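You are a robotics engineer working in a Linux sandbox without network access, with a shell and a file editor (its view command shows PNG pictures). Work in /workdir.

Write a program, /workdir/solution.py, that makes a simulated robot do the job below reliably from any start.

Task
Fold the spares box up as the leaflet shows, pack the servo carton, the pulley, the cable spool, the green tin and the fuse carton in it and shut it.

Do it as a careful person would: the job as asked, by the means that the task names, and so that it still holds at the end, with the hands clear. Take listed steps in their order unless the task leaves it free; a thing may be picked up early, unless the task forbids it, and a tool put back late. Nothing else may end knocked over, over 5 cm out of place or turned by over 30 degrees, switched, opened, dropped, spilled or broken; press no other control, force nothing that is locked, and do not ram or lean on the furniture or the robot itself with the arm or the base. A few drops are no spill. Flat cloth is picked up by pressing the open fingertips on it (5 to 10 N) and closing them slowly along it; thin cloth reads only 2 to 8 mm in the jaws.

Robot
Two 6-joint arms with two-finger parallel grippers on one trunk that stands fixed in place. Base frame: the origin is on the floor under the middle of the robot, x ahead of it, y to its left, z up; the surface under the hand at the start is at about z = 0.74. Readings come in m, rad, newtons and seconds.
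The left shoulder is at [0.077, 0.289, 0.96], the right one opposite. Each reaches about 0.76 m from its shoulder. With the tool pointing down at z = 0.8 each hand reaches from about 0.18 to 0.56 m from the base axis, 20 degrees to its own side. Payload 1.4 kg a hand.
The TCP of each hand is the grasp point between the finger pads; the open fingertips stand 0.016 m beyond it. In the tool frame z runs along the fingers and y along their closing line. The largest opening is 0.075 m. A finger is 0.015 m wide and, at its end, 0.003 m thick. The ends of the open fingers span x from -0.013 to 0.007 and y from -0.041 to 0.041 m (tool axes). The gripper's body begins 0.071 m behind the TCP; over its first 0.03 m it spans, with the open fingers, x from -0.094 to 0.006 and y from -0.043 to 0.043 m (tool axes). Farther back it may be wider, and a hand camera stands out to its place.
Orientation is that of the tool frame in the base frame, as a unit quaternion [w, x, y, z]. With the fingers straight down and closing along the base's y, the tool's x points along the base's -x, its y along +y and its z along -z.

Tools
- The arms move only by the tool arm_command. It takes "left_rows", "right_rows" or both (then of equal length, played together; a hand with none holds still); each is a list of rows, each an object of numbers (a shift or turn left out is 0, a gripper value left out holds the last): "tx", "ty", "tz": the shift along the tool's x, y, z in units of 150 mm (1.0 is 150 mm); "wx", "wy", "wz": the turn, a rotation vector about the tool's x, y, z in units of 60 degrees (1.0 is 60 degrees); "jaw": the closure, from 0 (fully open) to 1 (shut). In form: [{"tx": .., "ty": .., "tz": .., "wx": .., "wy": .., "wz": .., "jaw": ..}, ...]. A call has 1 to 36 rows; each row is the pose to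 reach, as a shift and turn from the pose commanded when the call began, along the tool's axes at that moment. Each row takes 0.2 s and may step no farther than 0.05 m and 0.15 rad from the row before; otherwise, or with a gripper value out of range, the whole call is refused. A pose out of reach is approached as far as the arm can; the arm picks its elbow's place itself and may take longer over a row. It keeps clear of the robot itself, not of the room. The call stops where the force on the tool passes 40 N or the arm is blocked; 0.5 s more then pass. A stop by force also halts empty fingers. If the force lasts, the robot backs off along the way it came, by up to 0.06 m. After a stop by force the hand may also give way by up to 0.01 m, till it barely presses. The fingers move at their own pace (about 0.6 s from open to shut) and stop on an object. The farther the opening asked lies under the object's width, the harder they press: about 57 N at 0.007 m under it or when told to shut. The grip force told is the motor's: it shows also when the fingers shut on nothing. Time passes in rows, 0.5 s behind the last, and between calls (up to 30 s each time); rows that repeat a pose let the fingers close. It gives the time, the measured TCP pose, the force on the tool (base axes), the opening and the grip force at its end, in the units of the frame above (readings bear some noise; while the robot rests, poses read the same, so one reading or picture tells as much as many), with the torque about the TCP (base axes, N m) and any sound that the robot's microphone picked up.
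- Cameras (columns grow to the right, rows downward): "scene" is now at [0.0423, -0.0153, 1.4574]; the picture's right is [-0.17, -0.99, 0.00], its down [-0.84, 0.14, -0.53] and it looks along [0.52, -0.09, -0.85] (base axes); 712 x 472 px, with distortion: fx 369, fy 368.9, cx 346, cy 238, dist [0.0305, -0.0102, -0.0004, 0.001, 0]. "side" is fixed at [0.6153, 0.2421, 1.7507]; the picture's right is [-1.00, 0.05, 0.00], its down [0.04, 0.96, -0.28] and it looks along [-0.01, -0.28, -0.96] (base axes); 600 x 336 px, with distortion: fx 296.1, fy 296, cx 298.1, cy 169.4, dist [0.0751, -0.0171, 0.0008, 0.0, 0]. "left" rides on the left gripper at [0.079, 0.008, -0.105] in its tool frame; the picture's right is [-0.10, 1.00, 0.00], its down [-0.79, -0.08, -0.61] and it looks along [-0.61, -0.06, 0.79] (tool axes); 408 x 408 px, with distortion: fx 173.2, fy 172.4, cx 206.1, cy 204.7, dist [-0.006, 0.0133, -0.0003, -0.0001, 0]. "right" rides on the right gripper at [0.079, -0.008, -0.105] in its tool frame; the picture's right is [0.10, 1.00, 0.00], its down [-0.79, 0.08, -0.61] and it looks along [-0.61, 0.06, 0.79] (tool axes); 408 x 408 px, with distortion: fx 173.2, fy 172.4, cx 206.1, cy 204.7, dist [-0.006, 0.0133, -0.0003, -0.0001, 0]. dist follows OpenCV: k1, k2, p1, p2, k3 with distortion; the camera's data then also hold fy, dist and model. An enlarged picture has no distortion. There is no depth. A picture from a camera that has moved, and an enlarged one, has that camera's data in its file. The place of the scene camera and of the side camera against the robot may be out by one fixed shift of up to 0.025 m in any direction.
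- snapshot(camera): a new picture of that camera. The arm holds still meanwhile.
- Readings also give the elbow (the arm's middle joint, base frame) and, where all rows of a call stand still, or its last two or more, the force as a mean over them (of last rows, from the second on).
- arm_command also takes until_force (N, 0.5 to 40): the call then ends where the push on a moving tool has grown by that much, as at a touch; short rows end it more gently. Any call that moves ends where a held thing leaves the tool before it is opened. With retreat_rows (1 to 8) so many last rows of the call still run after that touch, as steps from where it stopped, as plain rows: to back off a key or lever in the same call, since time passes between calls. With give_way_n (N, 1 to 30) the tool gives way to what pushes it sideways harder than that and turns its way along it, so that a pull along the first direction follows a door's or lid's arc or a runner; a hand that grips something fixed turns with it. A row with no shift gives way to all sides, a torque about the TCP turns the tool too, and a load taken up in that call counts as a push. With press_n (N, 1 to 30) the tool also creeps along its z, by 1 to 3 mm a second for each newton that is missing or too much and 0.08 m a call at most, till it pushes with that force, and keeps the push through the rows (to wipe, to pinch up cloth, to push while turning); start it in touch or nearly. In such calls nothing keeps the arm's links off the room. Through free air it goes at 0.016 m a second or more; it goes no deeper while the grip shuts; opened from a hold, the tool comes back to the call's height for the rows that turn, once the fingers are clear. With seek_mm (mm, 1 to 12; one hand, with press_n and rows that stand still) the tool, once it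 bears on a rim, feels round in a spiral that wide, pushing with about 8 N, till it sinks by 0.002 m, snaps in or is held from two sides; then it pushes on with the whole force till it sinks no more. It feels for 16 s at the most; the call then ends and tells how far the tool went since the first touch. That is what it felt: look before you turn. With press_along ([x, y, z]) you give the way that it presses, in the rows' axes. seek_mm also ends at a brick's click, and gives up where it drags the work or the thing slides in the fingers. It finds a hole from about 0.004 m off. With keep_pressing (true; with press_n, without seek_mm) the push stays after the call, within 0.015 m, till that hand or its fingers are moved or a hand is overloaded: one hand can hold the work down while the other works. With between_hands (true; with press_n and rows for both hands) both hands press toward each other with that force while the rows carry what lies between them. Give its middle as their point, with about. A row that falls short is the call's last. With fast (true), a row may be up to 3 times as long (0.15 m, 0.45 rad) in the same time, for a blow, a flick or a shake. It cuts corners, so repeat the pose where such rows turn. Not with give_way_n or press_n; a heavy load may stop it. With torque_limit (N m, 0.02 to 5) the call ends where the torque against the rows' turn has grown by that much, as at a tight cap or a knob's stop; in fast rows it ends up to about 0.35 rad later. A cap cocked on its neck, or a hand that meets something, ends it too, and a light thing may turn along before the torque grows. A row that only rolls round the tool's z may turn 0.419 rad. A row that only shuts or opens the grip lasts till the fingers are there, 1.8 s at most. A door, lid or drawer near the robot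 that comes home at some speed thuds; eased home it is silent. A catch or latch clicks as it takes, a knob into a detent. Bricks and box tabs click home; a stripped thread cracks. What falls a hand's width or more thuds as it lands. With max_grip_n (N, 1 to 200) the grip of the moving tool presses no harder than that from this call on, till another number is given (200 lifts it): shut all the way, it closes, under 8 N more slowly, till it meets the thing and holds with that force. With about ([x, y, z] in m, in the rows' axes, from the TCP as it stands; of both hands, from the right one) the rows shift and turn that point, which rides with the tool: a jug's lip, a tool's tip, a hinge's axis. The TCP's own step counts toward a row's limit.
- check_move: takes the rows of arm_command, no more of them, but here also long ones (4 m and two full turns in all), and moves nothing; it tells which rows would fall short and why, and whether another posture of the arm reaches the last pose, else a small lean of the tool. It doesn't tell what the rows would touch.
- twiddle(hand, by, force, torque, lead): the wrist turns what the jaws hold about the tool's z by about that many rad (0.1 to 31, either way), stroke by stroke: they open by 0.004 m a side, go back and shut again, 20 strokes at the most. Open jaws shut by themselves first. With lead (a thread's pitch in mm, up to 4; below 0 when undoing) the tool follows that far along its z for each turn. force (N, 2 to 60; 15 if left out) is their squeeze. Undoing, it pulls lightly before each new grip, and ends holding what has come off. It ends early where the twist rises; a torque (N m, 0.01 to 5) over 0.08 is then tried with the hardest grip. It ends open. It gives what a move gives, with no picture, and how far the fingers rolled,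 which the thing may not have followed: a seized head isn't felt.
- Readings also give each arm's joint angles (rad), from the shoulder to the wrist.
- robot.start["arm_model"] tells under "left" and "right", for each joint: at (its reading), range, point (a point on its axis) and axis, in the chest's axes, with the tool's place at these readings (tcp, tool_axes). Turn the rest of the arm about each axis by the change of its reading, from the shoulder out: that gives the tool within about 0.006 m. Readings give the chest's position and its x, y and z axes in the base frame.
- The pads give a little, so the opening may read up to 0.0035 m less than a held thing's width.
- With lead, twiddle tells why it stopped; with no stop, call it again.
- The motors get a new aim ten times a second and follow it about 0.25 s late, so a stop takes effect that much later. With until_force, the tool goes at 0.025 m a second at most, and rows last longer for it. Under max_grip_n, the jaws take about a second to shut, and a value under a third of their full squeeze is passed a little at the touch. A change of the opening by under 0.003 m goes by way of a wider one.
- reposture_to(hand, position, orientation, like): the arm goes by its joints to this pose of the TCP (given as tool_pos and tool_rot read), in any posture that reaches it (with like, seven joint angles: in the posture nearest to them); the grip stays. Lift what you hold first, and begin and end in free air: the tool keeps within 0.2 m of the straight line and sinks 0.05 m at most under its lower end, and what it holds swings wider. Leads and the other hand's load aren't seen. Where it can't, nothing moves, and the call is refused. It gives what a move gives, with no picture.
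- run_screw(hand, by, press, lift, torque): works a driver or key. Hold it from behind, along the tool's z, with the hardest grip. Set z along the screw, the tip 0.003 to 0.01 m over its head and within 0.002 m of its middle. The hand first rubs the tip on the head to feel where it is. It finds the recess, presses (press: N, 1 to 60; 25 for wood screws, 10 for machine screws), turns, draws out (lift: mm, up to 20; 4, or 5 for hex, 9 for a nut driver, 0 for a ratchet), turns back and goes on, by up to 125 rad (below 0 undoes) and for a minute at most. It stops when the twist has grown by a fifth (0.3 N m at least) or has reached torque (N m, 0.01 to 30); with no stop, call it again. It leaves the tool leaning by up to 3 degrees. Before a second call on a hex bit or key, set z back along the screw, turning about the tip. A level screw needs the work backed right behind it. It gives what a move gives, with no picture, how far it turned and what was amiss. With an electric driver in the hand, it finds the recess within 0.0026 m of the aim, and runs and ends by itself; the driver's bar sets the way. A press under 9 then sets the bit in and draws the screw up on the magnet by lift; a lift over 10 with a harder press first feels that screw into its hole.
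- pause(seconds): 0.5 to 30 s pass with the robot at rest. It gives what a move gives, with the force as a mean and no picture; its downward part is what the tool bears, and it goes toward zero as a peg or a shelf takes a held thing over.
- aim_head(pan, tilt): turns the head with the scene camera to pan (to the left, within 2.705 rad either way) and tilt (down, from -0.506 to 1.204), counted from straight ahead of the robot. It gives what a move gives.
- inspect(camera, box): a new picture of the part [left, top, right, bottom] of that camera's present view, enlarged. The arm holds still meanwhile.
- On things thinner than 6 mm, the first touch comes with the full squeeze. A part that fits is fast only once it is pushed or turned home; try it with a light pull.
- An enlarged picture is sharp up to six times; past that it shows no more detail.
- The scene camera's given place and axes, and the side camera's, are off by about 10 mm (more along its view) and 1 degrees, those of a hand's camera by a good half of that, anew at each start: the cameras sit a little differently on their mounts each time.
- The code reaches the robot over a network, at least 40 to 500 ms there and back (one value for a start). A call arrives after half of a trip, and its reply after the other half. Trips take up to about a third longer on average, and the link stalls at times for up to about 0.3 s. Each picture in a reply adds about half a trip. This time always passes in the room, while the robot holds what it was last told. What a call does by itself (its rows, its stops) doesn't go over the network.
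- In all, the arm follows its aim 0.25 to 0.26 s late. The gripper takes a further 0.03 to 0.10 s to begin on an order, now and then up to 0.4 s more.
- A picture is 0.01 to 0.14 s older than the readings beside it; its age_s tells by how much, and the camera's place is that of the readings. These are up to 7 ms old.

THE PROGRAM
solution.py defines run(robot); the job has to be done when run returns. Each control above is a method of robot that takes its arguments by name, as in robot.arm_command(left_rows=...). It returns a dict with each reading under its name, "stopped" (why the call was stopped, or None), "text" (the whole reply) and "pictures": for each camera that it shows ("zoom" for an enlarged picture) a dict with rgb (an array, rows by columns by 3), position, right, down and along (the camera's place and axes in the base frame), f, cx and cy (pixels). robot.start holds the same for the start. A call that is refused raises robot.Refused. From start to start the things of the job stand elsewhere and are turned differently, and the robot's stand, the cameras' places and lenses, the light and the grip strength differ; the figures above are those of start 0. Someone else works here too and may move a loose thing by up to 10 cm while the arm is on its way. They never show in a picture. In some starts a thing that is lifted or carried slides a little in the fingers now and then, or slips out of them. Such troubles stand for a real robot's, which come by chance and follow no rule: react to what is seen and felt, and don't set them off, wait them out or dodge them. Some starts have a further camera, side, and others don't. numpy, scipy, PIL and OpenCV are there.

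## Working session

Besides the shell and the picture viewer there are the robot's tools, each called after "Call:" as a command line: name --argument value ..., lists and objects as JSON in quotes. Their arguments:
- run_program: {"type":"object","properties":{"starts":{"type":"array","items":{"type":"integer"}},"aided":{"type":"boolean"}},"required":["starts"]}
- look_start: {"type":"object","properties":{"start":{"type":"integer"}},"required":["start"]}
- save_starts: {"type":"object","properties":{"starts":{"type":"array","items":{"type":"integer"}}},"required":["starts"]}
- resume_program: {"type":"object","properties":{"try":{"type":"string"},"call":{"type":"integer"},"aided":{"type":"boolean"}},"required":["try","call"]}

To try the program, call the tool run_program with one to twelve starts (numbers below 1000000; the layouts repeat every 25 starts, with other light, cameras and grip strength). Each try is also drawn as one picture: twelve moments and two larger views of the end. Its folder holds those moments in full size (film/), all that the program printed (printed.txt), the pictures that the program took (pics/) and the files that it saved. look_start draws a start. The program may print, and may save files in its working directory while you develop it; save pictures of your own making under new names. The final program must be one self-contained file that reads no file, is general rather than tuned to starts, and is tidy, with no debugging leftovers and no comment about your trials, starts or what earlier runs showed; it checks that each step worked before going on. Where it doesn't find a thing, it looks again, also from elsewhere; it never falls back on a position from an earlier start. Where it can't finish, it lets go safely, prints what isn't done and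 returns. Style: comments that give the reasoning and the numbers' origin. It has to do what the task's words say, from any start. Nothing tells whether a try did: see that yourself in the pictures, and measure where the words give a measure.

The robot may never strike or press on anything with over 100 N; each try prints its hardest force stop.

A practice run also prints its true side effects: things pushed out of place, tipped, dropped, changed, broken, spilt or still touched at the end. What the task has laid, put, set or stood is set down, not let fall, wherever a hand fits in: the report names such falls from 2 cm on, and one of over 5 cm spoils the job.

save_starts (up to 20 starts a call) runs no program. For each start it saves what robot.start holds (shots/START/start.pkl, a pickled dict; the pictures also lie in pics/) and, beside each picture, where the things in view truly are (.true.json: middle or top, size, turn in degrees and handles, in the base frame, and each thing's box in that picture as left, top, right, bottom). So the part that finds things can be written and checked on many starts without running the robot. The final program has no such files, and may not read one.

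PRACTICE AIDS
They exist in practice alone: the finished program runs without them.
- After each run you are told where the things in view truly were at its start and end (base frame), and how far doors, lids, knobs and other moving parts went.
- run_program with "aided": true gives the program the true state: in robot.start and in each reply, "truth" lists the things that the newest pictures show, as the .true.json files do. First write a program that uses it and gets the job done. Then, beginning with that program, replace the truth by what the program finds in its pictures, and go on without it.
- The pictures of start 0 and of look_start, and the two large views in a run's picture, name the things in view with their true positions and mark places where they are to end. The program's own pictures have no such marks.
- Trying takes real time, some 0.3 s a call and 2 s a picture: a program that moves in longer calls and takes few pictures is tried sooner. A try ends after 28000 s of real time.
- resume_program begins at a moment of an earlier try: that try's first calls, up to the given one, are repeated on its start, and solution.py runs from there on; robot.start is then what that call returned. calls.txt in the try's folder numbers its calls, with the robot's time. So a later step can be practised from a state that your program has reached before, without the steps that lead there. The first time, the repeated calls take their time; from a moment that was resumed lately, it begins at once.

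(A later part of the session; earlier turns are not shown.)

Call:
run_program --starts '[26,27,29,31,33,34,35,36,39,40,41,42]' --aided true

```text
start 26: the program ran to its end; ended at 2146 s after 924 calls; force stops 1, the hardest at 40 N; side effects: none; picture: runs/071_start26/film.png
truly, at the start (base frame, m): spares box middle [0.28, -0.199, 0.741], turned -141.0 degrees; servo carton middle [0.673, 0.009, 0.757], turned -145.0 degrees; spares box inside top [0.281, -0.2, 0.743], turned -141.0 degrees; pulley middle [0.588, -0.044, 0.756], turned -145.0 degrees; cable spool middle [0.617, 0.092, 0.756], turned -145.0 degrees; green tin middle [0.519, 0.054, 0.756], turned -145.0 degrees; fuse carton middle [0.555, 0.162, 0.755], turned -145.0 degrees; spares box left front ear middle [0.321, -0.036, 0.741], turned to -0.0 degrees (shut 90.0, open 0.0); spares box front wall middle [0.218, -0.122, 0.741], turned to -0.0 degrees (shut 90.0, open 0.0); spares box left side middle [0.385, -0.115, 0.741], turned to 0.0 degrees (shut 90.0, open 0.0); spares box wall top middle [0.202, -0.101, 0.741], turned to -0.0 degrees (shut 90.0, open 0.0); spares box inner wall middle [0.186, -0.082, 0.741], turned to 0.0 degrees (shut 90.0, open 0.0); spares box back wall middle [0.342, -0.277, 0.741], turned to -0.0 degrees (shut 90.0, open 0.0); spares box left back ear middle [0.446, -0.193, 0.741], turned to 0.0 degrees (shut 90.0, open 0.0); spares box right side middle [0.175, -0.283, 0.741], turned to 0.0 degrees (shut 90.0, open 0.0); spares box right back ear middle [0.237, -0.36, 0.741], turned to 0.0 degrees (shut 90.0, open 0.0)
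truly, at the end (base frame, m): spares box middle [0.335, -0.353, 0.741], turned -8.0 degrees; servo carton middle [0.369, -0.328, 0.756], turned 36.0 degrees; spares box inside top [0.335, -0.351, 0.743], turned -8.0 degrees; pulley middle [0.301, -0.311, 0.755], turned -14.0 degrees; cable spool middle [0.395, -0.392, 0.755], turned 147.0 degrees; green tin middle [0.327, -0.378, 0.755], turned 166.0 degrees; fuse carton middle [0.266, -0.366, 0.754], turned 38.0 degrees; spares box wall top middle [0.325, -0.425, 0.787], turned to 75.6 degrees (shut 90.0, open 0.0); spares box left front ear middle [0.243, -0.415, 0.765], turned to 89.6 degrees (shut 90.0, open 0.0); spares box inner wall middle [0.326, -0.422, 0.766], turned to 103.2 degrees (shut 90.0, open 0.0); spares box front wall middle [0.325, -0.429, 0.764], turned to 89.6 degrees (shut 90.0, open 0.0); spares box left side middle [0.224, -0.338, 0.764], turned to 88.8 degrees (shut 90.0, open 0.0); spares box left lid wing middle [0.243, -0.227, 0.849], turned to 88.9 degrees (shut 90.0, open 0.0); spares box lid flap middle [0.353, -0.217, 0.924], turned to 53.5 degrees (shut 90.0, open 0.0); spares box left back ear middle [0.259, -0.269, 0.764], turned to 90.8 degrees (shut 90.0, open 0.0); spares box lid middle [0.352, -0.225, 0.841], turned to 31.4 degrees (shut 90.0, open 0.0)
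truly, parts that move: spares box left front ear turns from 90 (shut) to 0 (open) degrees: -0 at the start, -2.3 to 138 on the way, 89.6 at the end; spares box front wall turns from 90 (shut) to 0 (open) degrees: -0 at the start, -0.2 to 94.9 on the way, 89.6 at the end; spares box left side turns from 90 (shut) to 0 (open) degrees: 0 at the start, 0 to 135.5 on the way, 88.8 at the end; spares box wall top turns from 90 (shut) to 0 (open) degrees: -0 at the start, -0 to 80.5 on the way, 75.6 at the end; spares box inner wall turns from 90 (shut) to 0 (open) degrees: 0 at the start, -0.7 to 117.6 on the way, 103.2 at the end; spares box back wall turns from 90 (shut) to 0 (open) degrees: -0 at the start, -0.2 to 91.6 on the way, 43 at the end; spares box left back ear turns from 90 (shut) to 0 (open) degrees: 0 at the start, -2.3 to 157.8 on the way, 90.8 at the end; spares box right side turns from 90 (shut) to 0 (open) degrees: 0 at the start, 0 to 134.2 on the way, 89.4 at the end

start 27: the program ran to its end; ended at 1903 s after 734 calls; force stops 3, the hardest at 40 N; side effects: none; picture: runs/071_start27/film.png
truly, at the start (base frame, m): spares box middle [0.268, -0.213, 0.741], turned -135.0 degrees; servo carton middle [0.491, 0.028, 0.757], turned 37.0 degrees; spares box inside top [0.27, -0.215, 0.743], turned -135.0 degrees; pulley middle [0.574, 0.085, 0.756], turned 37.0 degrees; cable spool middle [0.55, -0.053, 0.756], turned 37.0 degrees; green tin middle [0.646, -0.011, 0.756], turned 37.0 degrees; fuse carton middle [0.614, -0.121, 0.755], turned 37.0 degrees; spares box left side middle [0.364, -0.119, 0.741], turned to 0.0 degrees (shut 90.0, open 0.0); spares box back wall middle [0.338, -0.284, 0.741], turned to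 -0.0 degrees (shut 90.0, open 0.0); spares box left back ear middle [0.433, -0.19, 0.741], turned to 0.0 degrees (shut 90.0, open 0.0); spares box front wall middle [0.199, -0.143, 0.741], turned to -0.0 degrees (shut 90.0, open 0.0); spares box left front ear middle [0.292, -0.047, 0.741], turned to -0.0 degrees (shut 90.0, open 0.0); spares box lid middle [0.404, -0.351, 0.741], turned to 0.0 degrees (shut 90.0, open 0.0); spares box left lid wing middle [0.495, -0.266, 0.741], turned to 0.0 degrees (shut 90.0, open 0.0); spares box wall top middle [0.18, -0.124, 0.741], turned to -0.0 degrees (shut 90.0, open 0.0); spares box inner wall middle [0.163, -0.106, 0.741], turned to 0.0 degrees (shut 90.0, open 0.0)
truly, at the end (base frame, m): spares box middle [0.323, -0.154, 0.741], turned 180.0 degrees; servo carton middle [0.285, -0.189, 0.756], turned 60.0 degrees; spares box inside top [0.323, -0.156, 0.743], turned 180.0 degrees; pulley middle [0.362, -0.187, 0.755], turned 48.0 degrees; cable spool middle [0.258, -0.125, 0.755], turned -167.0 degrees; green tin middle [0.326, -0.124, 0.755], turned -31.0 degrees; fuse carton middle [0.391, -0.123, 0.754], turned 44.0 degrees; yellow duster middle [0.075, -0.642, 0.756]; wash dish middle [0.079, -0.643, 0.753], turned -135.0 degrees; spares box right back ear middle [0.237, -0.228, 0.764], turned to 89.4 degrees (shut 90.0, open 0.0); spares box back wall middle [0.323, -0.232, 0.764], turned to 87.4 degrees (shut 90.0, open 0.0); spares box left back ear middle [0.409, -0.228, 0.764], turned to 89.4 degrees (shut 90.0, open 0.0); spares box right lid wing middle [0.217, -0.159, 0.766], turned to 93.0 degrees (shut 90.0, open 0.0); spares box lid middle [0.323, -0.161, 0.783], turned to 95.2 degrees (shut 90.0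, open 0.0); red cloth middle [0.236, -0.8, 0.754]; spares box right side middle [0.212, -0.154, 0.764], turned to 89.8 degrees (shut 90.0, open 0.0)
truly, parts that move: spares box left side turns from 90 (shut) to 0 (open) degrees: 0 at the start, 0 to 135 on the way, 89.8 at the end; spares box back wall turns from 90 (shut) to 0 (open) degrees: -0 at the start, -0.9 to 90.6 on the way, 87.4 at the end; spares box left back ear turns from 90 (shut) to 0 (open) degrees: 0 at the start, -1.4 to 156.4 on the way, 89.4 at the end; spares box front wall turns from 90 (shut) to 0 (open) degrees: -0 at the start, -6.7 to 93.3 on the way, 89.4 at the end; spares box left front ear turns from 90 (shut) to 0 (open) degrees: -0 at the start, -1.4 to 133 on the way, 89.6 at the end; spares box lid turns from 90 (shut) to 0 (open) degrees: 0 at the start, -0.8 to 95.2 on the way, 95.2 at the end; spares box left lid wing turns from 90 (shut) to 0 (open) degrees: 0 at the start, 0 to 161.1 on the way, 95.4 at the end; spares box wall top turns from 90 (shut) to 0 (open) degrees: -0 at the start, -0 to 98.1 on the way, 81.9 at the end

start 29: the program ran to its end; ended at 1935 s after 664 calls; force stops 3, the hardest at 40 N; side effects: none; picture: runs/071_start29/film.png
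truly, at the start (base frame, m): spares box middle [0.392, -0.246, 0.741], turned -158.0 degrees; servo carton middle [0.558, 0.085, 0.757], turned 26.0 degrees; spares box inside top [0.392, -0.248, 0.743], turned -158.0 degrees; pulley middle [0.65, 0.125, 0.756], turned 26.0 degrees; cable spool middle [0.601, -0.005, 0.756], turned 26.0 degrees; green tin middle [0.703, 0.017, 0.756], turned 26.0 degrees; fuse carton middle [0.651, -0.084, 0.755], turned 26.0 degrees; spares box front wall middle [0.354, -0.154, 0.741], turned to -0.0 degrees (shut 90.0, open 0.0); spares box wall top middle [0.344, -0.13, 0.741], turned to -0.0 degrees (shut 90.0, open 0.0); spares box inner wall middle [0.334, -0.107, 0.741], turned to 0.0 degrees (shut 90.0, open 0.0); spares box right side middle [0.268, -0.297, 0.741], turned to 0.0 degrees (shut 90.0, open 0.0); spares box right front ear middle [0.229, -0.203, 0.741], turned to -0.0 degrees (shut 90.0, open 0.0); spares box left side middle [0.516, -0.195, 0.741], turned to 0.0 degrees (shut 90.0, open 0.0); spares box left front ear middle [0.477, -0.101, 0.741], turned to -0.0 degrees (shut 90.0, open 0.0); spares box back wall middle [0.43, -0.338, 0.741], turned to -0.0 degrees (shut 90.0, open 0.0); spares box right back ear middle [0.306, -0.388, 0.741], turned to 0.0 degrees (shut 90.0, open 0.0)
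truly, at the end (base frame, m): spares box middle [0.321, -0.175, 0.741], turned -179.0 degrees; servo carton middle [0.284, -0.208, 0.756], turned -74.0 degrees; spares box inside top [0.321, -0.177, 0.743], turned -179.0 degrees; pulley middle [0.36, -0.208, 0.755], turned -8.0 degrees; cable spool middle [0.258, -0.15, 0.755], turned 149.0 degrees; green tin middle [0.324, -0.147, 0.755], turned -43.0 degrees; fuse carton middle [0.385, -0.148, 0.754], turned 60.0 degrees; yellow duster middle [0.146, -0.642, 0.756]; wash dish middle [0.15, -0.643, 0.753], turned -135.0 degrees; spares box right back ear middle [0.236, -0.249, 0.764], turned to 89.4 degrees (shut 90.0, open 0.0); spares box back wall middle [0.322, -0.253, 0.764], turned to 87.4 degrees (shut 90.0, open 0.0); spares box left back ear middle [0.408, -0.247, 0.764], turned to 89.4 degrees (shut 90.0, open 0.0); spares box lid middle [0.321, -0.182, 0.783], turned to 95.2 degrees (shut 90.0, open 0.0); spares box right lid wing middle [0.217, -0.181, 0.766], turned to 97.2 degrees (shut 90.0, open 0.0); spares box right side middle [0.21, -0.176, 0.764], turned to 89.7 degrees (shut 90.0, open 0.0); red cloth middle [0.307, -0.8, 0.754]
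truly, parts that move: spares box front wall turns from 90 (shut) to 0 (open) degrees: -0 at the start, -0.2 to 93.1 on the way, 89.4 at the end; spares box wall top turns from 90 (shut) to 0 (open) degrees: -0 at the start, -0 to 96.6 on the way, 83.8 at the end; spares box inner wall turns from 90 (shut) to 0 (open) degrees: 0 at the start, -0.9 to 109.9 on the way, 95.2 at the end; spares box right side turns from 90 (shut) to 0 (open) degrees: 0 at the start, 0 to 136.2 on the way, 89.7 at the end; spares box right front ear turns from 90 (shut) to 0 (open) degrees: -0 at the start, -3.6 to 135.8 on the way, 89.6 at the end; spares box left side turns from 90 (shut) to 0 (open) degrees: 0 at the start, 0 to 136.8 on the way, 90.2 at the end; spares box left front ear turns from 90 (shut) to 0 (open) degrees: -0 at the start, -4.9 to 143.9 on the way, 89.6 at the end; spares box back wall turns from 90 (shut) to 0 (open) degrees: -0 at the start, -0.3 to 90.6 on the way, 87.4 at the end

start 31: the program ran to its end; ended at 1854 s after 641 calls; force stops 0; side effects: none; picture: runs/071_start31/film.png
truly, at the start (base frame, m): spares box middle [0.256, -0.249, 0.741], turned -142.0 degrees; servo carton middle [0.597, -0.156, 0.757], turned 130.0 degrees; spares box inside top [0.257, -0.25, 0.743], turned -142.0 degrees; pulley middle [0.537, -0.076, 0.756], turned 130.0 degrees; cable spool middle [0.676, -0.093, 0.756], turned 130.0 degrees; green tin middle [0.63, 0.001, 0.756], turned 130.0 degrees; fuse carton middle [0.741, -0.026, 0.755], turned 130.0 degrees; spares box left side middle [0.362, -0.166, 0.741], turned to 0.0 degrees (shut 90.0, open 0.0); spares box back wall middle [0.317, -0.327, 0.741], turned to -0.0 degrees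 (shut 90.0, open 0.0); spares box left back ear middle [0.422, -0.244, 0.741], turned to 0.0 degrees (shut 90.0, open 0.0); spares box left front ear middle [0.299, -0.086, 0.741], turned to -0.0 degrees (shut 90.0, open 0.0); spares box front wall middle [0.195, -0.17, 0.741], turned to -0.0 degrees (shut 90.0, open 0.0); spares box wall top middle [0.179, -0.15, 0.741], turned to -0.0 degrees (shut 90.0, open 0.0); spares box lid middle [0.375, -0.401, 0.741], turned to 0.0 degrees (shut 90.0, open 0.0); spares box left lid wing middle [0.474, -0.327, 0.741], turned to 0.0 degrees (shut 90.0, open 0.0); spares box inner wall middle [0.163, -0.13, 0.741], turned to 0.0 degrees (shut 90.0, open 0.0)
truly, at the end (base frame, m): spares box middle [0.396, -0.227, 0.741], turned 161.0 degrees; servo carton middle [0.353, -0.244, 0.756], turned 161.0 degrees; spares box inside top [0.396, -0.229, 0.743], turned 161.0 degrees; pulley middle [0.421, -0.27, 0.755], turned 147.0 degrees; cable spool middle [0.346, -0.18, 0.755], turned 147.0 degrees; green tin middle [0.406, -0.201, 0.755], turned -98.0 degrees; fuse carton middle [0.47, -0.217, 0.754], turned 132.0 degrees; spares box right back ear middle [0.291, -0.268, 0.764], turned to 89.4 degrees (shut 90.0, open 0.0); spares box back wall middle [0.371, -0.3, 0.764], turned to 87.3 degrees (shut 90.0, open 0.0); spares box left back ear middle [0.454, -0.325, 0.764], turned to 89.4 degrees (shut 90.0, open 0.0); spares box lid middle [0.394, -0.234, 0.784], turned to 94.6 degrees (shut 90.0, open 0.0); yellow duster middle [0.04, -0.677, 0.756]; spares box right lid wing middle [0.295, -0.197, 0.767], turned to 92.8 degrees (shut 90.0, open 0.0); wash dish middle [0.044, -0.679, 0.753], turned -135.0 degrees; spares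 box right side middle [0.291, -0.191, 0.764], turned to 89.6 degrees (shut 90.0, open 0.0); box leaflet middle [0.556, -0.588, 0.873], turned -130.0 degrees
truly, parts that move: spares box left side turns from 90 (shut) to 0 (open) degrees: 0 at the start, 0 to 134.7 on the way, 90.2 at the end; spares box back wall turns from 90 (shut) to 0 (open) degrees: -0 at the start, -0.3 to 90.6 on the way, 87.3 at the end; spares box left back ear turns from 90 (shut) to 0 (open) degrees: 0 at the start, -1 to 157.1 on the way, 89.4 at the end; spares box left front ear turns from 90 (shut) to 0 (open) degrees: -0 at the start, -1 to 138.7 on the way, 89.6 at the end; spares box front wall turns from 90 (shut) to 0 (open) degrees: -0 at the start, -1.2 to 91.9 on the way, 89.4 at the end; spares box wall top turns from 90 (shut) to 0 (open) degrees: -0 at the start, -0.1 to 97.6 on the way, 80.7 at the end; spares box lid turns from 90 (shut) to 0 (open) degrees: 0 at the start, -0.7 to 94.6 on the way, 94.6 at the end; spares box left lid wing turns from 90 (shut) to 0 (open) degrees: 0 at the start, 0 to 160 on the way, 94.9 at the end

start 33: the program ran to its end; ended at 1699 s after 635 calls; force stops 1, the hardest at 40 N; side effects: none; picture: runs/071_start33/film.png
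truly, at the start (base frame, m): spares box middle [0.357, -0.248, 0.741], turned -160.0 degrees; servo carton middle [0.697, 0.088, 0.757], turned -88.0 degrees; spares box inside top [0.357, -0.249, 0.743], turned -160.0 degrees; pulley middle [0.695, -0.012, 0.756], turned -88.0 degrees; cable spool middle [0.597, 0.087, 0.756], turned -88.0 degrees; green tin middle [0.575, -0.015, 0.756], turned -88.0 degrees; fuse carton middle [0.504, 0.075, 0.755], turned -88.0 degrees; spares box front wall middle [0.322, -0.155, 0.741], turned to -0.0 degrees (shut 90.0, open 0.0); spares box wall top middle [0.313, -0.13, 0.741], turned to -0.0 degrees (shut 90.0, open 0.0); spares box inner wall middle [0.304, -0.107, 0.741], turned to 0.0 degrees (shut 90.0, open 0.0); spares box right front ear middle [0.195, -0.199, 0.741], turned to -0.0 degrees (shut 90.0, open 0.0); spares box right side middle [0.231, -0.295, 0.741], turned to 0.0 degrees (shut 90.0, open 0.0); spares box left front ear middle [0.446, -0.105, 0.741], turned to -0.0 degrees (shut 90.0, open 0.0); spares box left side middle [0.482, -0.201, 0.741], turned to 0.0 degrees (shut 90.0, open 0.0); spares box back wall middle [0.391, -0.341, 0.741], turned to -0.0 degrees (shut 90.0, open 0.0); spares box right back ear middle [0.266, -0.387, 0.741], turned to 0.0 degrees (shut 90.0, open 0.0)
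truly, at the end (base frame, m): spares box middle [0.34, -0.204, 0.741], turned 178.0 degrees; servo carton middle [0.301, -0.234, 0.756], turned 178.0 degrees; spares box inside top [0.34, -0.205, 0.743], turned 178.0 degrees; pulley middle [0.379, -0.24, 0.755], turned -161.0 degrees; cable spool middle [0.283, -0.173, 0.755], turned -10.0 degrees; green tin middle [0.344, -0.177, 0.755], turned 70.0 degrees; fuse carton middle [0.406, -0.179, 0.754], turned -137.0 degrees; spares box right back ear middle [0.251, -0.274, 0.764], turned to 89.4 degrees (shut 90.0, open 0.0); yellow duster middle [0.111, -0.677, 0.756]; wash dish middle [0.114, -0.679, 0.753], turned -135.0 degrees; spares box back wall middle [0.337, -0.281, 0.764], turned to 87.4 degrees (shut 90.0, open 0.0); spares box right lid wing middle [0.235, -0.205, 0.766], turned to 95.5 degrees (shut 90.0, open 0.0); spares box right side middle [0.229, -0.2, 0.764], turned to 89.7 degrees (shut 90.0, open 0.0); spares box lid middle [0.34, -0.211, 0.783], turned to 95.2 degrees (shut 90.0, open 0.0); spares box left back ear middle [0.424, -0.28, 0.764], turned to 89.4 degrees (shut 90.0, open 0.0); red cloth middle [0.271, -0.836, 0.754]
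truly, parts that move: spares box front wall turns from 90 (shut) to 0 (open) degrees: -0 at the start, -0.2 to 93.2 on the way, 89.4 at the end; spares box wall top turns from 90 (shut) to 0 (open) degrees: -0 at the start, -0 to 98.5 on the way, 82.3 at the end; spares box inner wall turns from 90 (shut) to 0 (open) degrees: 0 at the start, -0.7 to 101.5 on the way, 96.7 at the end; spares box right front ear turns from 90 (shut) to 0 (open) degrees: -0 at the start, -4.8 to 139.5 on the way, 89.6 at the end; spares box right side turns from 90 (shut) to 0 (open) degrees: 0 at the start, 0 to 136.7 on the way, 89.7 at the end; spares box left front ear turns from 90 (shut) to 0 (open) degrees: -0 at the start, -8 to 141.9 on the way, 89.6 at the end; spares box left side turns from 90 (shut) to 0 (open) degrees: 0 at the start, 0 to 138.3 on the way, 89.7 at the end; spares box back wall turns from 90 (shut) to 0 (open) degrees: -0 at the start, -0.1 to 90.6 on the way, 87.4 at the end

start 34: the program ran to its end; ended at 2139 s after 960 calls; force stops 1, the hardest at 40 N; side effects: sp tray was pushed out of place; picture: runs/071_start34/film.png
truly, at the start (base frame, m): spares box middle [0.461, -0.186, 0.741], turned -117.0 degrees; servo carton middle [0.34, 0.213, 0.757], turned 73.0 degrees; spares box inside top [0.462, -0.187, 0.743], turned -117.0 degrees; pulley middle [0.374, 0.306, 0.756], turned 73.0 degrees; cable spool middle [0.434, 0.181, 0.756], turned 73.0 degrees; green tin middle [0.489, 0.27, 0.756], turned 73.0 degrees; fuse carton middle [0.526, 0.162, 0.755], turned 73.0 degrees; spares tray middle [0.445, 0.23, 0.746], turned 73.0 degrees; spares box inner wall middle [0.326, -0.119, 0.741], turned to 0.0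 degrees (shut 90.0, open 0.0); spares box wall top middle [0.349, -0.13, 0.741], turned to -0.0 degrees (shut 90.0, open 0.0); spares box front wall middle [0.372, -0.141, 0.741], turned to -0.0 degrees (shut 90.0, open 0.0); spares box right front ear middle [0.31, -0.26, 0.741], turned to -0.0 degrees (shut 90.0, open 0.0); spares box left front ear middle [0.429, -0.02, 0.741], turned to -0.0 degrees (shut 90.0, open 0.0); spares box right side middle [0.401, -0.306, 0.741], turned to 0.0 degrees (shut 90.0, open 0.0); spares box left side middle [0.521, -0.066, 0.741], turned to 0.0 degrees (shut 90.0, open 0.0); spares box back wall middle [0.549, -0.23, 0.741], turned to -0.0 degrees (shut 90.0, open 0.0)
truly, at the end (base frame, m): spares box middle [0.428, -0.341, 0.741], turned 14.0 degrees; servo carton middle [0.457, -0.333, 0.756], turned -175.0 degrees; spares box inside top [0.428, -0.339, 0.743], turned 14.0 degrees; pulley middle [0.404, -0.355, 0.755], turned -131.0 degrees; cable spool middle [0.506, -0.367, 0.755], turned -132.0 degrees; green tin middle [0.442, -0.385, 0.755], turned -89.0 degrees; fuse carton middle [0.375, -0.393, 0.754], turned -114.0 degrees; spares box left side middle [0.32, -0.368, 0.764], turned to 89.6 degrees (shut 90.0, open 0.0); spares box left front ear middle [0.365, -0.432, 0.764], turned to 89.6 degrees (shut 90.0, open 0.0); spares box left lid wing middle [0.291, -0.25, 0.845], turned to 77.6 degrees (shut 90.0, open 0.0); spares box wall top middle [0.446, -0.412, 0.787], turned to 85.7 degrees (shut 90.0, open 0.0); spares box left back ear middle [0.327, -0.293, 0.764], turned to 94.1 degrees (shut 90.0, open 0.0); spares box inner wall middle [0.445, -0.408, 0.765], turned to 93.3 degrees (shut 90.0, open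 0.0); spares box front wall middle [0.447, -0.415, 0.764], turned to 89.4 degrees (shut 90.0, open 0.0); spares tray middle [0.487, 0.299, 0.746], turned 72.0 degrees; spares box lid flap middle [0.392, -0.198, 0.917], turned to 63.6 degrees (shut 90.0, open 0.0)
truly, parts that move: spares box inner wall turns from 90 (shut) to 0 (open) degrees: 0 at the start, -0.9 to 105.4 on the way, 93.3 at the end; spares box wall top turns from 90 (shut) to 0 (open) degrees: -0 at the start, -0 to 97.5 on the way, 85.7 at the end; spares box front wall turns from 90 (shut) to 0 (open) degrees: -0 at the start, -0.9 to 91.7 on the way, 89.4 at the end; spares box right front ear turns from 90 (shut) to 0 (open) degrees: -0 at the start, -1.6 to 137.7 on the way, 89.6 at the end; spares box left front ear turns from 90 (shut) to 0 (open) degrees: -0 at the start, -9.9 to 138.9 on the way, 89.6 at the end; spares box right side turns from 90 (shut) to 0 (open) degrees: 0 at the start, 0 to 135.1 on the way, 89.4 at the end; spares box left side turns from 90 (shut) to 0 (open) degrees: 0 at the start, 0 to 139.2 on the way, 89.6 at the end; spares box back wall turns from 90 (shut) to 0 (open) degrees: -0 at the start, -0.6 to 91.5 on the way, 36.6 at the end

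start 35: the program ran to its end; ended at 1606 s after 640 calls; force stops 2, the hardest at 40 N; side effects: none; picture: runs/071_start35/film.png
truly, at the start (base frame, m): spares box middle [0.41, -0.093, 0.741], turned -123.0 degrees; servo carton middle [0.743, 0.225, 0.757], turned -72.0 degrees; spares box inside top [0.411, -0.094, 0.743], turned -123.0 degrees; pulley middle [0.769, 0.128, 0.756], turned -72.0 degrees; cable spool middle [0.647, 0.197, 0.756], turned -72.0 degrees; green tin middle [0.654, 0.092, 0.756], turned -72.0 degrees; fuse carton middle [0.562, 0.159, 0.755], turned -72.0 degrees; spares box right front ear middle [0.251, -0.149, 0.741], turned to -0.0 degrees (shut 90.0, open 0.0); spares box front wall middle [0.327, -0.038, 0.741], turned to -0.0 degrees (shut 90.0, open 0.0); spares box right side middle [0.336, -0.205, 0.741], turned to 0.0 degrees (shut 90.0, open 0.0); spares box wall top middle [0.305, -0.024, 0.741], turned to -0.0 degrees (shut 90.0, open 0.0); spares box inner wall middle [0.284, -0.01, 0.741], turned to 0.0 degrees (shut 90.0, open 0.0); spares box right back ear middle [0.418, -0.259, 0.741], turned to 0.0 degrees (shut 90.0, open 0.0); spares box back wall middle [0.493, -0.148, 0.741], turned to -0.0 degrees (shut 90.0, open 0.0); spares box left front ear middle [0.399, 0.075, 0.741], turned to -0.0 degrees (shut 90.0, open 0.0); spares box left side middle [0.484, 0.019, 0.741], turned to 0.0 degrees (shut 90.0, open 0.0)
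truly, at the end (base frame, m): spares box middle [0.37, -0.1, 0.741], turned -179.0 degrees; servo carton middle [0.333, -0.133, 0.756], turned 150.0 degrees; spares box inside top [0.37, -0.101, 0.743], turned -179.0 degrees; pulley middle [0.409, -0.136, 0.755], turned -124.0 degrees; cable spool middle [0.308, -0.075, 0.755], turned -32.0 degrees; green tin middle [0.372, -0.073, 0.755], turned -73.0 degrees; fuse carton middle [0.432, -0.074, 0.754], turned -150.0 degrees; yellow duster middle [0.146, -0.571, 0.756]; wash dish middle [0.15, -0.573, 0.753], turned -135.0 degrees; red cloth middle [0.307, -0.73, 0.754]; wash dish middle [0.307, -0.73, 0.753], turned -135.0 degrees; spares box right front ear middle [0.286, -0.028, 0.764], turned to 89.6 degrees (shut 90.0, open 0.0); spares box wall top middle [0.369, -0.026, 0.787], turned to 83.2 degrees (shut 90.0, open 0.0); spares box right back ear middle [0.285, -0.175, 0.764], turned to 89.4 degrees (shut 90.0, open 0.0); spares box front wall middle [0.368, -0.023, 0.764], turned to 89.4 degrees (shut 90.0, open 0.0); spares box inner wall middle [0.369, -0.03, 0.765], turned to 96.0 degrees (shut 90.0, open 0.0)
truly, parts that move: spares box right front ear turns from 90 (shut) to 0 (open) degrees: -0 at the start, -5.6 to 139.5 on the way, 89.6 at the end; spares box front wall turns from 90 (shut) to 0 (open) degrees: -0 at the start, -0.2 to 94.3 on the way, 89.4 at the end; spares box right side turns from 90 (shut) to 0 (open) degrees: 0 at the start, 0 to 137.1 on the way, 90 at the end; spares box wall top turns from 90 (shut) to 0 (open) degrees: -0 at the start, -0 to 98 on the way, 83.2 at the end; spares box inner wall turns from 90 (shut) to 0 (open) degrees: 0 at the start, -0.9 to 109.5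 on the way, 96 at the end; spares box right back ear turns from 90 (shut) to 0 (open) degrees: 0 at the start, -5.6 to 155 on the way, 89.4 at the end; spares box back wall turns from 90 (shut) to 0 (open) degrees: -0 at the start, -0.4 to 90.6 on the way, 87.4 at the end; spares box left front ear turns from 90 (shut) to 0 (open) degrees: -0 at the start, -0 to 141 on the way, 89.6 at the end

start 36: the program ran to its end; ended at 2090 s after 769 calls; force stops 2, the hardest at 40 N; side effects: none; picture: runs/071_start36/film.png
truly, at the start (base frame, m): spares box middle [0.272, -0.186, 0.741], turned -134.0 degrees; servo carton middle [0.736, -0.02, 0.757], turned -127.0 degrees; spares box inside top [0.273, -0.187, 0.743], turned -134.0 degrees; pulley middle [0.672, -0.097, 0.756], turned -127.0 degrees; cable spool middle [0.657, 0.042, 0.756], turned -127.0 degrees; green tin middle [0.576, -0.025, 0.756], turned -127.0 degrees; fuse carton middle [0.576, 0.089, 0.755], turned -127.0 degrees; spares box back wall middle [0.343, -0.255, 0.741], turned to -0.0 degrees (shut 90.0, open 0.0); spares box left front ear middle [0.292, -0.019, 0.741], turned to -0.0 degrees (shut 90.0, open 0.0); spares box lid middle [0.41, -0.321, 0.741], turned to 0.0 degrees (shut 90.0, open 0.0); spares box left back ear middle [0.436, -0.159, 0.741], turned to 0.0 degrees (shut 90.0, open 0.0); spares box right back ear middle [0.249, -0.35, 0.741], turned to 0.0 degrees (shut 90.0, open 0.0); spares box left side middle [0.365, -0.09, 0.741], turned to 0.0 degrees (shut 90.0, open 0.0); spares box right side middle [0.178, -0.282, 0.741], turned to 0.0 degrees (shut 90.0, open 0.0); spares box front wall middle [0.201, -0.116, 0.741], turned to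 -0.0 degrees (shut 90.0, open 0.0); spares box left lid wing middle [0.499, -0.234, 0.741], turned to 0.0 degrees (shut 90.0, open 0.0)
truly, at the end (base frame, m): spares box middle [0.354, -0.266, 0.741], turned 178.0 degrees; servo carton middle [0.313, -0.297, 0.756], turned 73.0 degrees; spares box inside top [0.354, -0.267, 0.743], turned 178.0 degrees; pulley middle [0.389, -0.299, 0.755], turned 28.0 degrees; cable spool middle [0.293, -0.236, 0.755], turned 32.0 degrees; green tin middle [0.356, -0.239, 0.755], turned -168.0 degrees; fuse carton middle [0.423, -0.241, 0.754], turned -128.0 degrees; spares box right back ear middle [0.265, -0.336, 0.764], turned to 89.4 degrees (shut 90.0, open 0.0); spares box back wall middle [0.351, -0.343, 0.764], turned to 87.4 degrees (shut 90.0, open 0.0); spares box right lid wing middle [0.249, -0.267, 0.766], turned to 97.0 degrees (shut 90.0, open 0.0); spares box right side middle [0.242, -0.262, 0.764], turned to 90.0 degrees (shut 90.0, open 0.0); spares box lid middle [0.354, -0.273, 0.783], turned to 95.2 degrees (shut 90.0, open 0.0); yellow duster middle [0.075, -0.642, 0.756]; wash dish middle [0.079, -0.643, 0.753], turned -135.0 degrees; spares box left back ear middle [0.438, -0.342, 0.764], turned to 89.4 degrees (shut 90.0, open 0.0); spares box right front ear middle [0.273, -0.19, 0.764], turned to 89.6 degrees (shut 90.0, open 0.0)
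truly, parts that move: spares box back wall turns from 90 (shut) to 0 (open) degrees: -0 at the start, -0.5 to 90.6 on the way, 87.4 at the end; spares box left front ear turns from 90 (shut) to 0 (open) degrees: -0 at the start, -6.5 to 140.2 on the way, 89.6 at the end; spares box lid turns from 90 (shut) to 0 (open) degrees: 0 at the start, -0.8 to 95.2 on the way, 95.2 at the end; spares box left back ear turns from 90 (shut) to 0 (open) degrees: 0 at the start, -6.5 to 156 on the way, 89.4 at the end; spares box right back ear turns from 90 (shut) to 0 (open) degrees: 0 at the start, -5.5 to 161.2 on the way, 89.4 at the end; spares box left side turns from 90 (shut) to 0 (open) degrees: 0 at the start, 0 to 137.6 on the way, 89.8 at the end; spares box right side turns from 90 (shut) to 0 (open) degrees: 0 at the start, 0 to 137.1 on the way, 90 at the end; spares box front wall turns from 90 (shut) to 0 (open) degrees: -0 at the start, -0.1 to 93.3 on the way, 89.4 at the end

start 39: the program ran to its end; ended at 1978 s after 716 calls; force stops 2, the hardest at 40 N; side effects: sp tray was pushed out of place; picture: runs/071_start39/film.png
truly, at the start (base frame, m): spares box middle [0.351, -0.124, 0.741], turned -125.0 degrees; servo carton middle [0.572, 0.196, 0.757], turned -137.0 degrees; spares box inside top [0.352, -0.125, 0.743], turned -125.0 degrees; pulley middle [0.495, 0.132, 0.756], turned -137.0 degrees; cable spool middle [0.506, 0.271, 0.756], turned -137.0 degrees; green tin middle [0.414, 0.22, 0.756], turned -137.0 degrees; fuse carton middle [0.436, 0.332, 0.755], turned -137.0 degrees; spares box front wall middle [0.27, -0.067, 0.741], turned to -0.0 degrees (shut 90.0, open 0.0); spares box wall top middle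 [0.249, -0.052, 0.741], turned to -0.0 degrees (shut 90.0, open 0.0); spares box inner wall middle [0.228, -0.037, 0.741], turned to 0.0 degrees (shut 90.0, open 0.0); spares box left side middle [0.428, -0.015, 0.741], turned to 0.0 degrees (shut 90.0, open 0.0); spares box left front ear middle [0.345, 0.044, 0.741], turned to -0.0 degrees (shut 90.0, open 0.0); spares box back wall middle [0.432, -0.181, 0.741], turned to -0.0 degrees (shut 90.0, open 0.0); spares box right side middle [0.273, -0.233, 0.741], turned to 0.0 degrees (shut 90.0, open 0.0); spares box right front ear middle [0.19, -0.175, 0.741], turned to -0.0 degrees (shut 90.0, open 0.0); spares box left back ear middle [0.509, -0.072, 0.741], turned to 0.0 degrees (shut 90.0, open 0.0)
truly, at the end (base frame, m): spares box middle [0.408, -0.027, 0.741], turned 159.0 degrees; servo carton middle [0.362, -0.046, 0.756], turned 158.0 degrees; spares box inside top [0.407, -0.029, 0.743], turned 159.0 degrees; pulley middle [0.433, -0.074, 0.755], turned -96.0 degrees; cable spool middle [0.359, 0.022, 0.755], turned -110.0 degrees; fuse carton middle [0.478, -0.026, 0.754], turned 113.0 degrees; spares tray middle [0.397, 0.276, 0.746], turned -165.0 degrees; spares box right front ear middle [0.358, 0.071, 0.764], turned to 89.6 degrees (shut 90.0, open 0.0); spares box right side middle [0.304, 0.013, 0.764], turned to 89.7 degrees (shut 90.0, open 0.0); spares box right lid wing middle [0.308, 0.007, 0.766], turned to 94.6 degrees (shut 90.0, open 0.0); spares box wall top middle [0.435, 0.041, 0.787], turned to 81.8 degrees (shut 90.0, open 0.0); spares box front wall middle [0.436, 0.044, 0.764], turned to 89.4 degrees (shut 90.0, open 0.0); spares box inner wall middle [0.433, 0.038, 0.765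], turned to 97.2 degrees (shut 90.0, open 0.0); spares box lid flap middle [0.432, 0.033, 0.762], turned to 84.4 degrees (shut 90.0, open 0.0); spares box lid middle [0.405, -0.034, 0.783], turned to 95.2 degrees (shut 90.0, open 0.0); yellow duster middle [0.508, -0.65, 0.756]
truly, parts that move: spares box front wall turns from 90 (shut) to 0 (open) degrees: -0 at the start, -0.2 to 93.1 on the way, 89.4 at the end; spares box wall top turns from 90 (shut) to 0 (open) degrees: -0 at the start, -0 to 97.6 on the way, 81.8 at the end; spares box inner wall turns from 90 (shut) to 0 (open) degrees: 0 at the start, -1 to 109.5 on the way, 97.2 at the end; spares box left side turns from 90 (shut) to 0 (open) degrees: 0 at the start, -0.2 to 132.8 on the way, 89.7 at the end; spares box left front ear turns from 90 (shut) to 0 (open) degrees: -0 at the start, -0 to 143.8 on the way, 89.6 at the end; spares box back wall turns from 90 (shut) to 0 (open) degrees: -0 at the start, -1 to 90.6 on the way, 87.4 at the end; spares box right side turns from 90 (shut) to 0 (open) degrees: 0 at the start, 0 to 137.7 on the way, 89.7 at the end; spares box right front ear turns from 90 (shut) to 0 (open) degrees: -0 at the start, -6.8 to 138.2 on the way, 89.6 at the end

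start 40: the program ran to its end; ended at 1641 s after 604 calls; force stops 1, the hardest at 40 N; side effects: none; picture: runs/071_start40/film.png
truly, at the start (base frame, m): spares box middle [0.348, -0.17, 0.741], turned -119.0 degrees; servo carton middle [0.376, 0.249, 0.757], turned 36.0 degrees; spares box inside top [0.349, -0.171, 0.743], turned -119.0 degrees; pulley middle [0.459, 0.303, 0.756], turned 36.0 degrees; cable spool middle [0.433, 0.166, 0.756], turned 36.0 degrees; green tin middle [0.53, 0.206, 0.756], turned 36.0 degrees; fuse carton middle [0.496, 0.097, 0.755], turned 36.0 degrees; spares box left front ear middle [0.323, -0.004, 0.741], turned to -0.0 degrees (shut 90.0, open 0.0); spares box front wall middle [0.261, -0.122, 0.741], turned to -0.0 degrees (shut 90.0, open 0.0); spares box left side middle [0.412, -0.052, 0.741], turned to 0.0 degrees (shut 90.0, open 0.0); spares box wall top middle [0.238, -0.11, 0.741], turned to -0.0 degrees (shut 90.0, open 0.0); spares box inner wall middle [0.216, -0.098, 0.741], turned to 0.0 degrees (shut 90.0, open 0.0); spares box left back ear middle [0.499, -0.1, 0.741], turned to 0.0 degrees (shut 90.0, open 0.0); spares box back wall middle [0.435, -0.218, 0.741], turned to -0.0 degrees (shut 90.0, open 0.0); spares tray middle [0.47, 0.2, 0.746], turned 36.0 degrees; spares box right front ear middle [0.194, -0.239, 0.741], turned to -0.0 degrees (shut 90.0, open 0.0)
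truly, at the end (base frame, m): spares box middle [0.331, -0.069, 0.741], turned 179.0 degrees; servo carton middle [0.295, -0.101, 0.756], turned -151.0 degrees; spares box inside top [0.331, -0.07, 0.743], turned 179.0 degrees; pulley middle [0.366, -0.1, 0.755], turned 14.0 degrees; cable spool middle [0.267, -0.039, 0.755], turned 110.0 degrees; green tin middle [0.333, -0.04, 0.755], turned 29.0 degrees; fuse carton middle [0.396, -0.041, 0.754], turned -136.0 degrees; spares tray middle [0.471, 0.199, 0.746], turned 36.0 degrees; spares box wall top middle [0.332, 0.005, 0.787], turned to 81.2 degrees (shut 90.0, open 0.0); spares box right front ear middle [0.249, 0.007, 0.764], turned to 89.6 degrees (shut 90.0, open 0.0); spares box front wall middle [0.332, 0.008, 0.764], turned to 89.4 degrees (shut 90.0, open 0.0); spares box inner wall middle [0.332, 0.001, 0.766], turned to 97.8 degrees (shut 90.0, open 0.0); spares box lid flap middle [0.332, -0.003, 0.762], turned to 84.4 degrees (shut 90.0, open 0.0); yellow duster middle [0.508, -0.65, 0.756]; wash dish middle [0.511, -0.649, 0.753], turned -90.0 degrees; spares box right side middle [0.219, -0.066, 0.764], turned to 89.7 degrees (shut 90.0, open 0.0)
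truly, parts that move: spares box left front ear turns from 90 (shut) to 0 (open) degrees: -0 at the start, -2.9 to 140.1 on the way, 89.6 at the end; spares box front wall turns from 90 (shut) to 0 (open) degrees: -0 at the start, -0.1 to 93.4 on the way, 89.4 at the end; spares box left side turns from 90 (shut) to 0 (open) degrees: 0 at the start, 0 to 135.8 on the way, 90.8 at the end; spares box wall top turns from 90 (shut) to 0 (open) degrees: -0 at the start, -0 to 92.8 on the way, 81.2 at the end; spares box inner wall turns from 90 (shut) to 0 (open) degrees: 0 at the start, -0.8 to 109.7 on the way, 97.8 at the end; spares box left back ear turns from 90 (shut) to 0 (open) degrees: 0 at the start, -2.9 to 161 on the way, 89.4 at the end; spares box back wall turns from 90 (shut) to 0 (open) degrees: -0 at the start, -0.1 to 90.6 on the way, 87.4 at the end; spares box right front ear turns from 90 (shut) to 0 (open) degrees: -0 at the start, -1.1 to 138.9 on the way, 89.6 at the end

start 41: the program ran to its end; ended at 1824 s after 644 calls; force stops 0; side effects: none; picture: runs/071_start41/film.png
truly, at the start (base frame, m): spares box middle [0.343, 0.111, 0.741], turned -84.0 degrees; servo carton middle [0.406, 0.4, 0.757], turned 139.0 degrees; spares box inside top [0.345, 0.112, 0.743], turned -84.0 degrees; pulley middle [0.334, 0.469, 0.756], turned 139.0 degrees; cable spool middle [0.473, 0.474, 0.756], turned 139.0 degrees; green tin middle [0.412, 0.56, 0.756], turned 139.0 degrees; fuse carton middle [0.526, 0.551, 0.755], turned 139.0 degrees; spares box right front ear middle [0.257, -0.033, 0.741], turned to -0.0 degrees (shut 90.0, open 0.0); spares box right side middle [0.358, -0.022, 0.741], turned to 0.0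 degrees (shut 90.0, open 0.0); spares box front wall middle [0.244, 0.101, 0.741], turned to -0.0 degrees (shut 90.0, open 0.0); spares box wall top middle [0.219, 0.098, 0.741], turned to -0.0 degrees (shut 90.0, open 0.0); spares box inner wall middle [0.193, 0.095, 0.741], turned to -0.0 degrees (shut 90.0, open 0.0); spares box right back ear middle [0.456, -0.011, 0.741], turned to 0.0 degrees (shut 90.0, open 0.0); spares box back wall middle [0.442, 0.122, 0.741], turned to -0.0 degrees (shut 90.0, open 0.0); spares box left front ear middle [0.227, 0.233, 0.741], turned to -0.0 degrees (shut 90.0, open 0.0); spares tray middle [0.432, 0.503, 0.746], turned 139.0 degrees
truly, at the end (base frame, m): spares box middle [0.446, 0.062, 0.741], turned 161.0 degrees; servo carton middle [0.398, 0.045, 0.756], turned 161.0 degrees; spares box inside top [0.446, 0.061, 0.743], turned 161.0 degrees; pulley middle [0.471, 0.017, 0.755], turned -73.0 degrees; cable spool middle [0.396, 0.112, 0.755], turned -69.0 degrees; green tin middle [0.458, 0.089, 0.755], turned -111.0 degrees; fuse carton middle [0.52, 0.066, 0.754], turned -140.0 degrees; spares box right front ear middle [0.392, 0.159, 0.764], turned to 89.6 degrees (shut 90.0, open 0.0); spares box right side middle [0.341, 0.099, 0.764], turned to 89.7 degrees (shut 90.0, open 0.0); spares box right lid wing middle [0.345, 0.092, 0.766], turned to 95.2 degrees (shut 90.0, open 0.0); spares box wall top middle [0.471, 0.132, 0.787], turned to 79.1 degrees (shut 90.0, open 0.0); spares box front wall middle [0.472, 0.135, 0.764], turned to 89.5 degrees (shut 90.0, open 0.0); spares box inner wall middle [0.469, 0.128, 0.766], turned to 99.8 degrees (shut 90.0, open 0.0); spares box lid flap middle [0.468, 0.124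, 0.762], turned to 84.4 degrees (shut 90.0, open 0.0); spares box right back ear middle [0.341, 0.021, 0.764], turned to 89.4 degrees (shut 90.0, open 0.0); spares box lid middle [0.444, 0.056, 0.783], turned to 95.2 degrees (shut 90.0, open 0.0)
truly, parts that move: spares box right front ear turns from 90 (shut) to 0 (open) degrees: -0 at the start, -0.2 to 140.5 on the way, 89.6 at the end; spares box right side turns from 90 (shut) to 0 (open) degrees: 0 at the start, 0 to 134.1 on the way, 89.7 at the end; spares box front wall turns from 90 (shut) to 0 (open) degrees: -0 at the start, -0.2 to 92.5 on the way, 89.5 at the end; spares box wall top turns from 90 (shut) to 0 (open) degrees: -0 at the start, -0 to 92.7 on the way, 79.1 at the end; spares box inner wall turns from 90 (shut) to 0 (open) degrees: -0 at the start, -1.1 to 110.5 on the way, 99.8 at the end; spares box right back ear turns from 90 (shut) to 0 (open) degrees: 0 at the start, -0.1 to 153.2 on the way, 89.4 at the end; spares box back wall turns from 90 (shut) to 0 (open) degrees: -0 at the start, -0.1 to 90.6 on the way, 87.4 at the end; spares box left front ear turns from 90 (shut) to 0 (open) degrees: -0 at the start, -3 to 145.3 on the way, 89.6 at the end

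start 42: the program ran to its end; ended at 1559 s after 634 calls; force stops 0; side effects: none; picture: runs/071_start42/film.png
truly, at the start (base frame, m): spares box middle [0.297, 0.107, 0.741], turned -83.0 degrees; servo carton middle [0.537, 0.485, 0.757], turned -99.0 degrees; spares box inside top [0.299, 0.107, 0.743], turned -83.0 degrees; pulley middle [0.516, 0.387, 0.756], turned -99.0 degrees; cable spool middle [0.438, 0.502, 0.756], turned -99.0 degrees; green tin middle [0.398, 0.406, 0.756], turned -99.0 degrees; fuse carton middle [0.345, 0.507, 0.755], turned -99.0 degrees; spares box right side middle [0.314, -0.026, 0.741], turned to 0.0 degrees (shut 90.0, open 0.0); spares box front wall middle [0.198, 0.094, 0.741], turned to -0.0 degrees (shut 90.0, open 0.0); spares box right front ear middle [0.213, -0.039, 0.741], turned to -0.0 degrees (shut 90.0, open 0.0); spares box wall top middle [0.173, 0.091, 0.741], turned to -0.0 degrees (shut 90.0, open 0.0); spares box inner wall middle [0.148, 0.087, 0.741], turned to -0.0 degrees (shut 90.0, open 0.0); spares box left back ear middle [0.377, 0.252, 0.741], turned to 0.0 degrees (shut 90.0, open 0.0); spares tray middle [0.435, 0.452, 0.746], turned -99.0 degrees; spares box right back ear middle [0.412, -0.013, 0.741], turned to 0.0 degrees (shut 90.0, open 0.0); spares box back wall middle [0.395, 0.12, 0.741], turned to -0.0 degrees (shut 90.0, open 0.0)
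truly, at the end (base frame, m): spares box middle [0.453, 0.074, 0.741], turned 162.0 degrees; servo carton middle [0.405, 0.05, 0.756], turned 177.0 degrees; spares box inside top [0.452, 0.073, 0.743], turned 162.0 degrees; pulley middle [0.479, 0.026, 0.755], turned -39.0 degrees; cable spool middle [0.403, 0.119, 0.755], turned -84.0 degrees; green tin middle [0.464, 0.101, 0.755], turned 121.0 degrees; fuse carton middle [0.522, 0.076, 0.754], turned -154.0 degrees; spares box right front ear middle [0.397, 0.17, 0.764], turned to 89.6 degrees (shut 90.0, open 0.0); spares box right side middle [0.347, 0.109, 0.764], turned to 89.7 degrees (shut 90.0, open 0.0); spares box right lid wing middle [0.351, 0.103, 0.766], turned to 95.2 degrees (shut 90.0, open 0.0); spares box wall top middle [0.476, 0.144, 0.787], turned to 81.6 degrees (shut 90.0, open 0.0); spares box front wall middle [0.477, 0.147, 0.764], turned to 89.4 degrees (shut 90.0, open 0.0); spares box inner wall middle [0.475, 0.14, 0.765], turned to 97.4 degrees (shut 90.0, open 0.0); spares box right back ear middle [0.348, 0.032, 0.764], turned to 89.4 degrees (shut 90.0, open 0.0); spares box lid flap middle [0.473, 0.136, 0.762], turned to 84.4 degrees (shut 90.0, open 0.0); spares tray middle [0.436, 0.452, 0.746], turned -99.0 degrees
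truly, parts that move: spares box right side turns from 90 (shut) to 0 (open) degrees: 0 at the start, 0 to 136.9 on the way, 89.7 at the end; spares box front wall turns from 90 (shut) to 0 (open) degrees: -0 at the start, -1.1 to 93.2 on the way, 89.4 at the end; spares box right front ear turns from 90 (shut) to 0 (open) degrees: -0 at the start, -5 to 140.1 on the way, 89.6 at the end; spares box wall top turns from 90 (shut) to 0 (open) degrees: -0 at the start, -0 to 93.8 on the way, 81.6 at the end; spares box inner wall turns from 90 (shut) to 0 (open) degrees: -0 at the start, -0.9 to 109.7 on the way, 97.4 at the end; spares box left back ear turns from 90 (shut) to 0 (open) degrees: 0 at the start, -3.1 to 153.8 on the way, 89.5 at the end; spares box right back ear turns from 90 (shut) to 0 (open) degrees: 0 at the start, -5 to 161 on the way, 89.4 at the end; spares box back wall turns from 90 (shut) to 0 (open) degrees: -0 at the start, -0.4 to 90.6 on the way, 87.4 at the end
```

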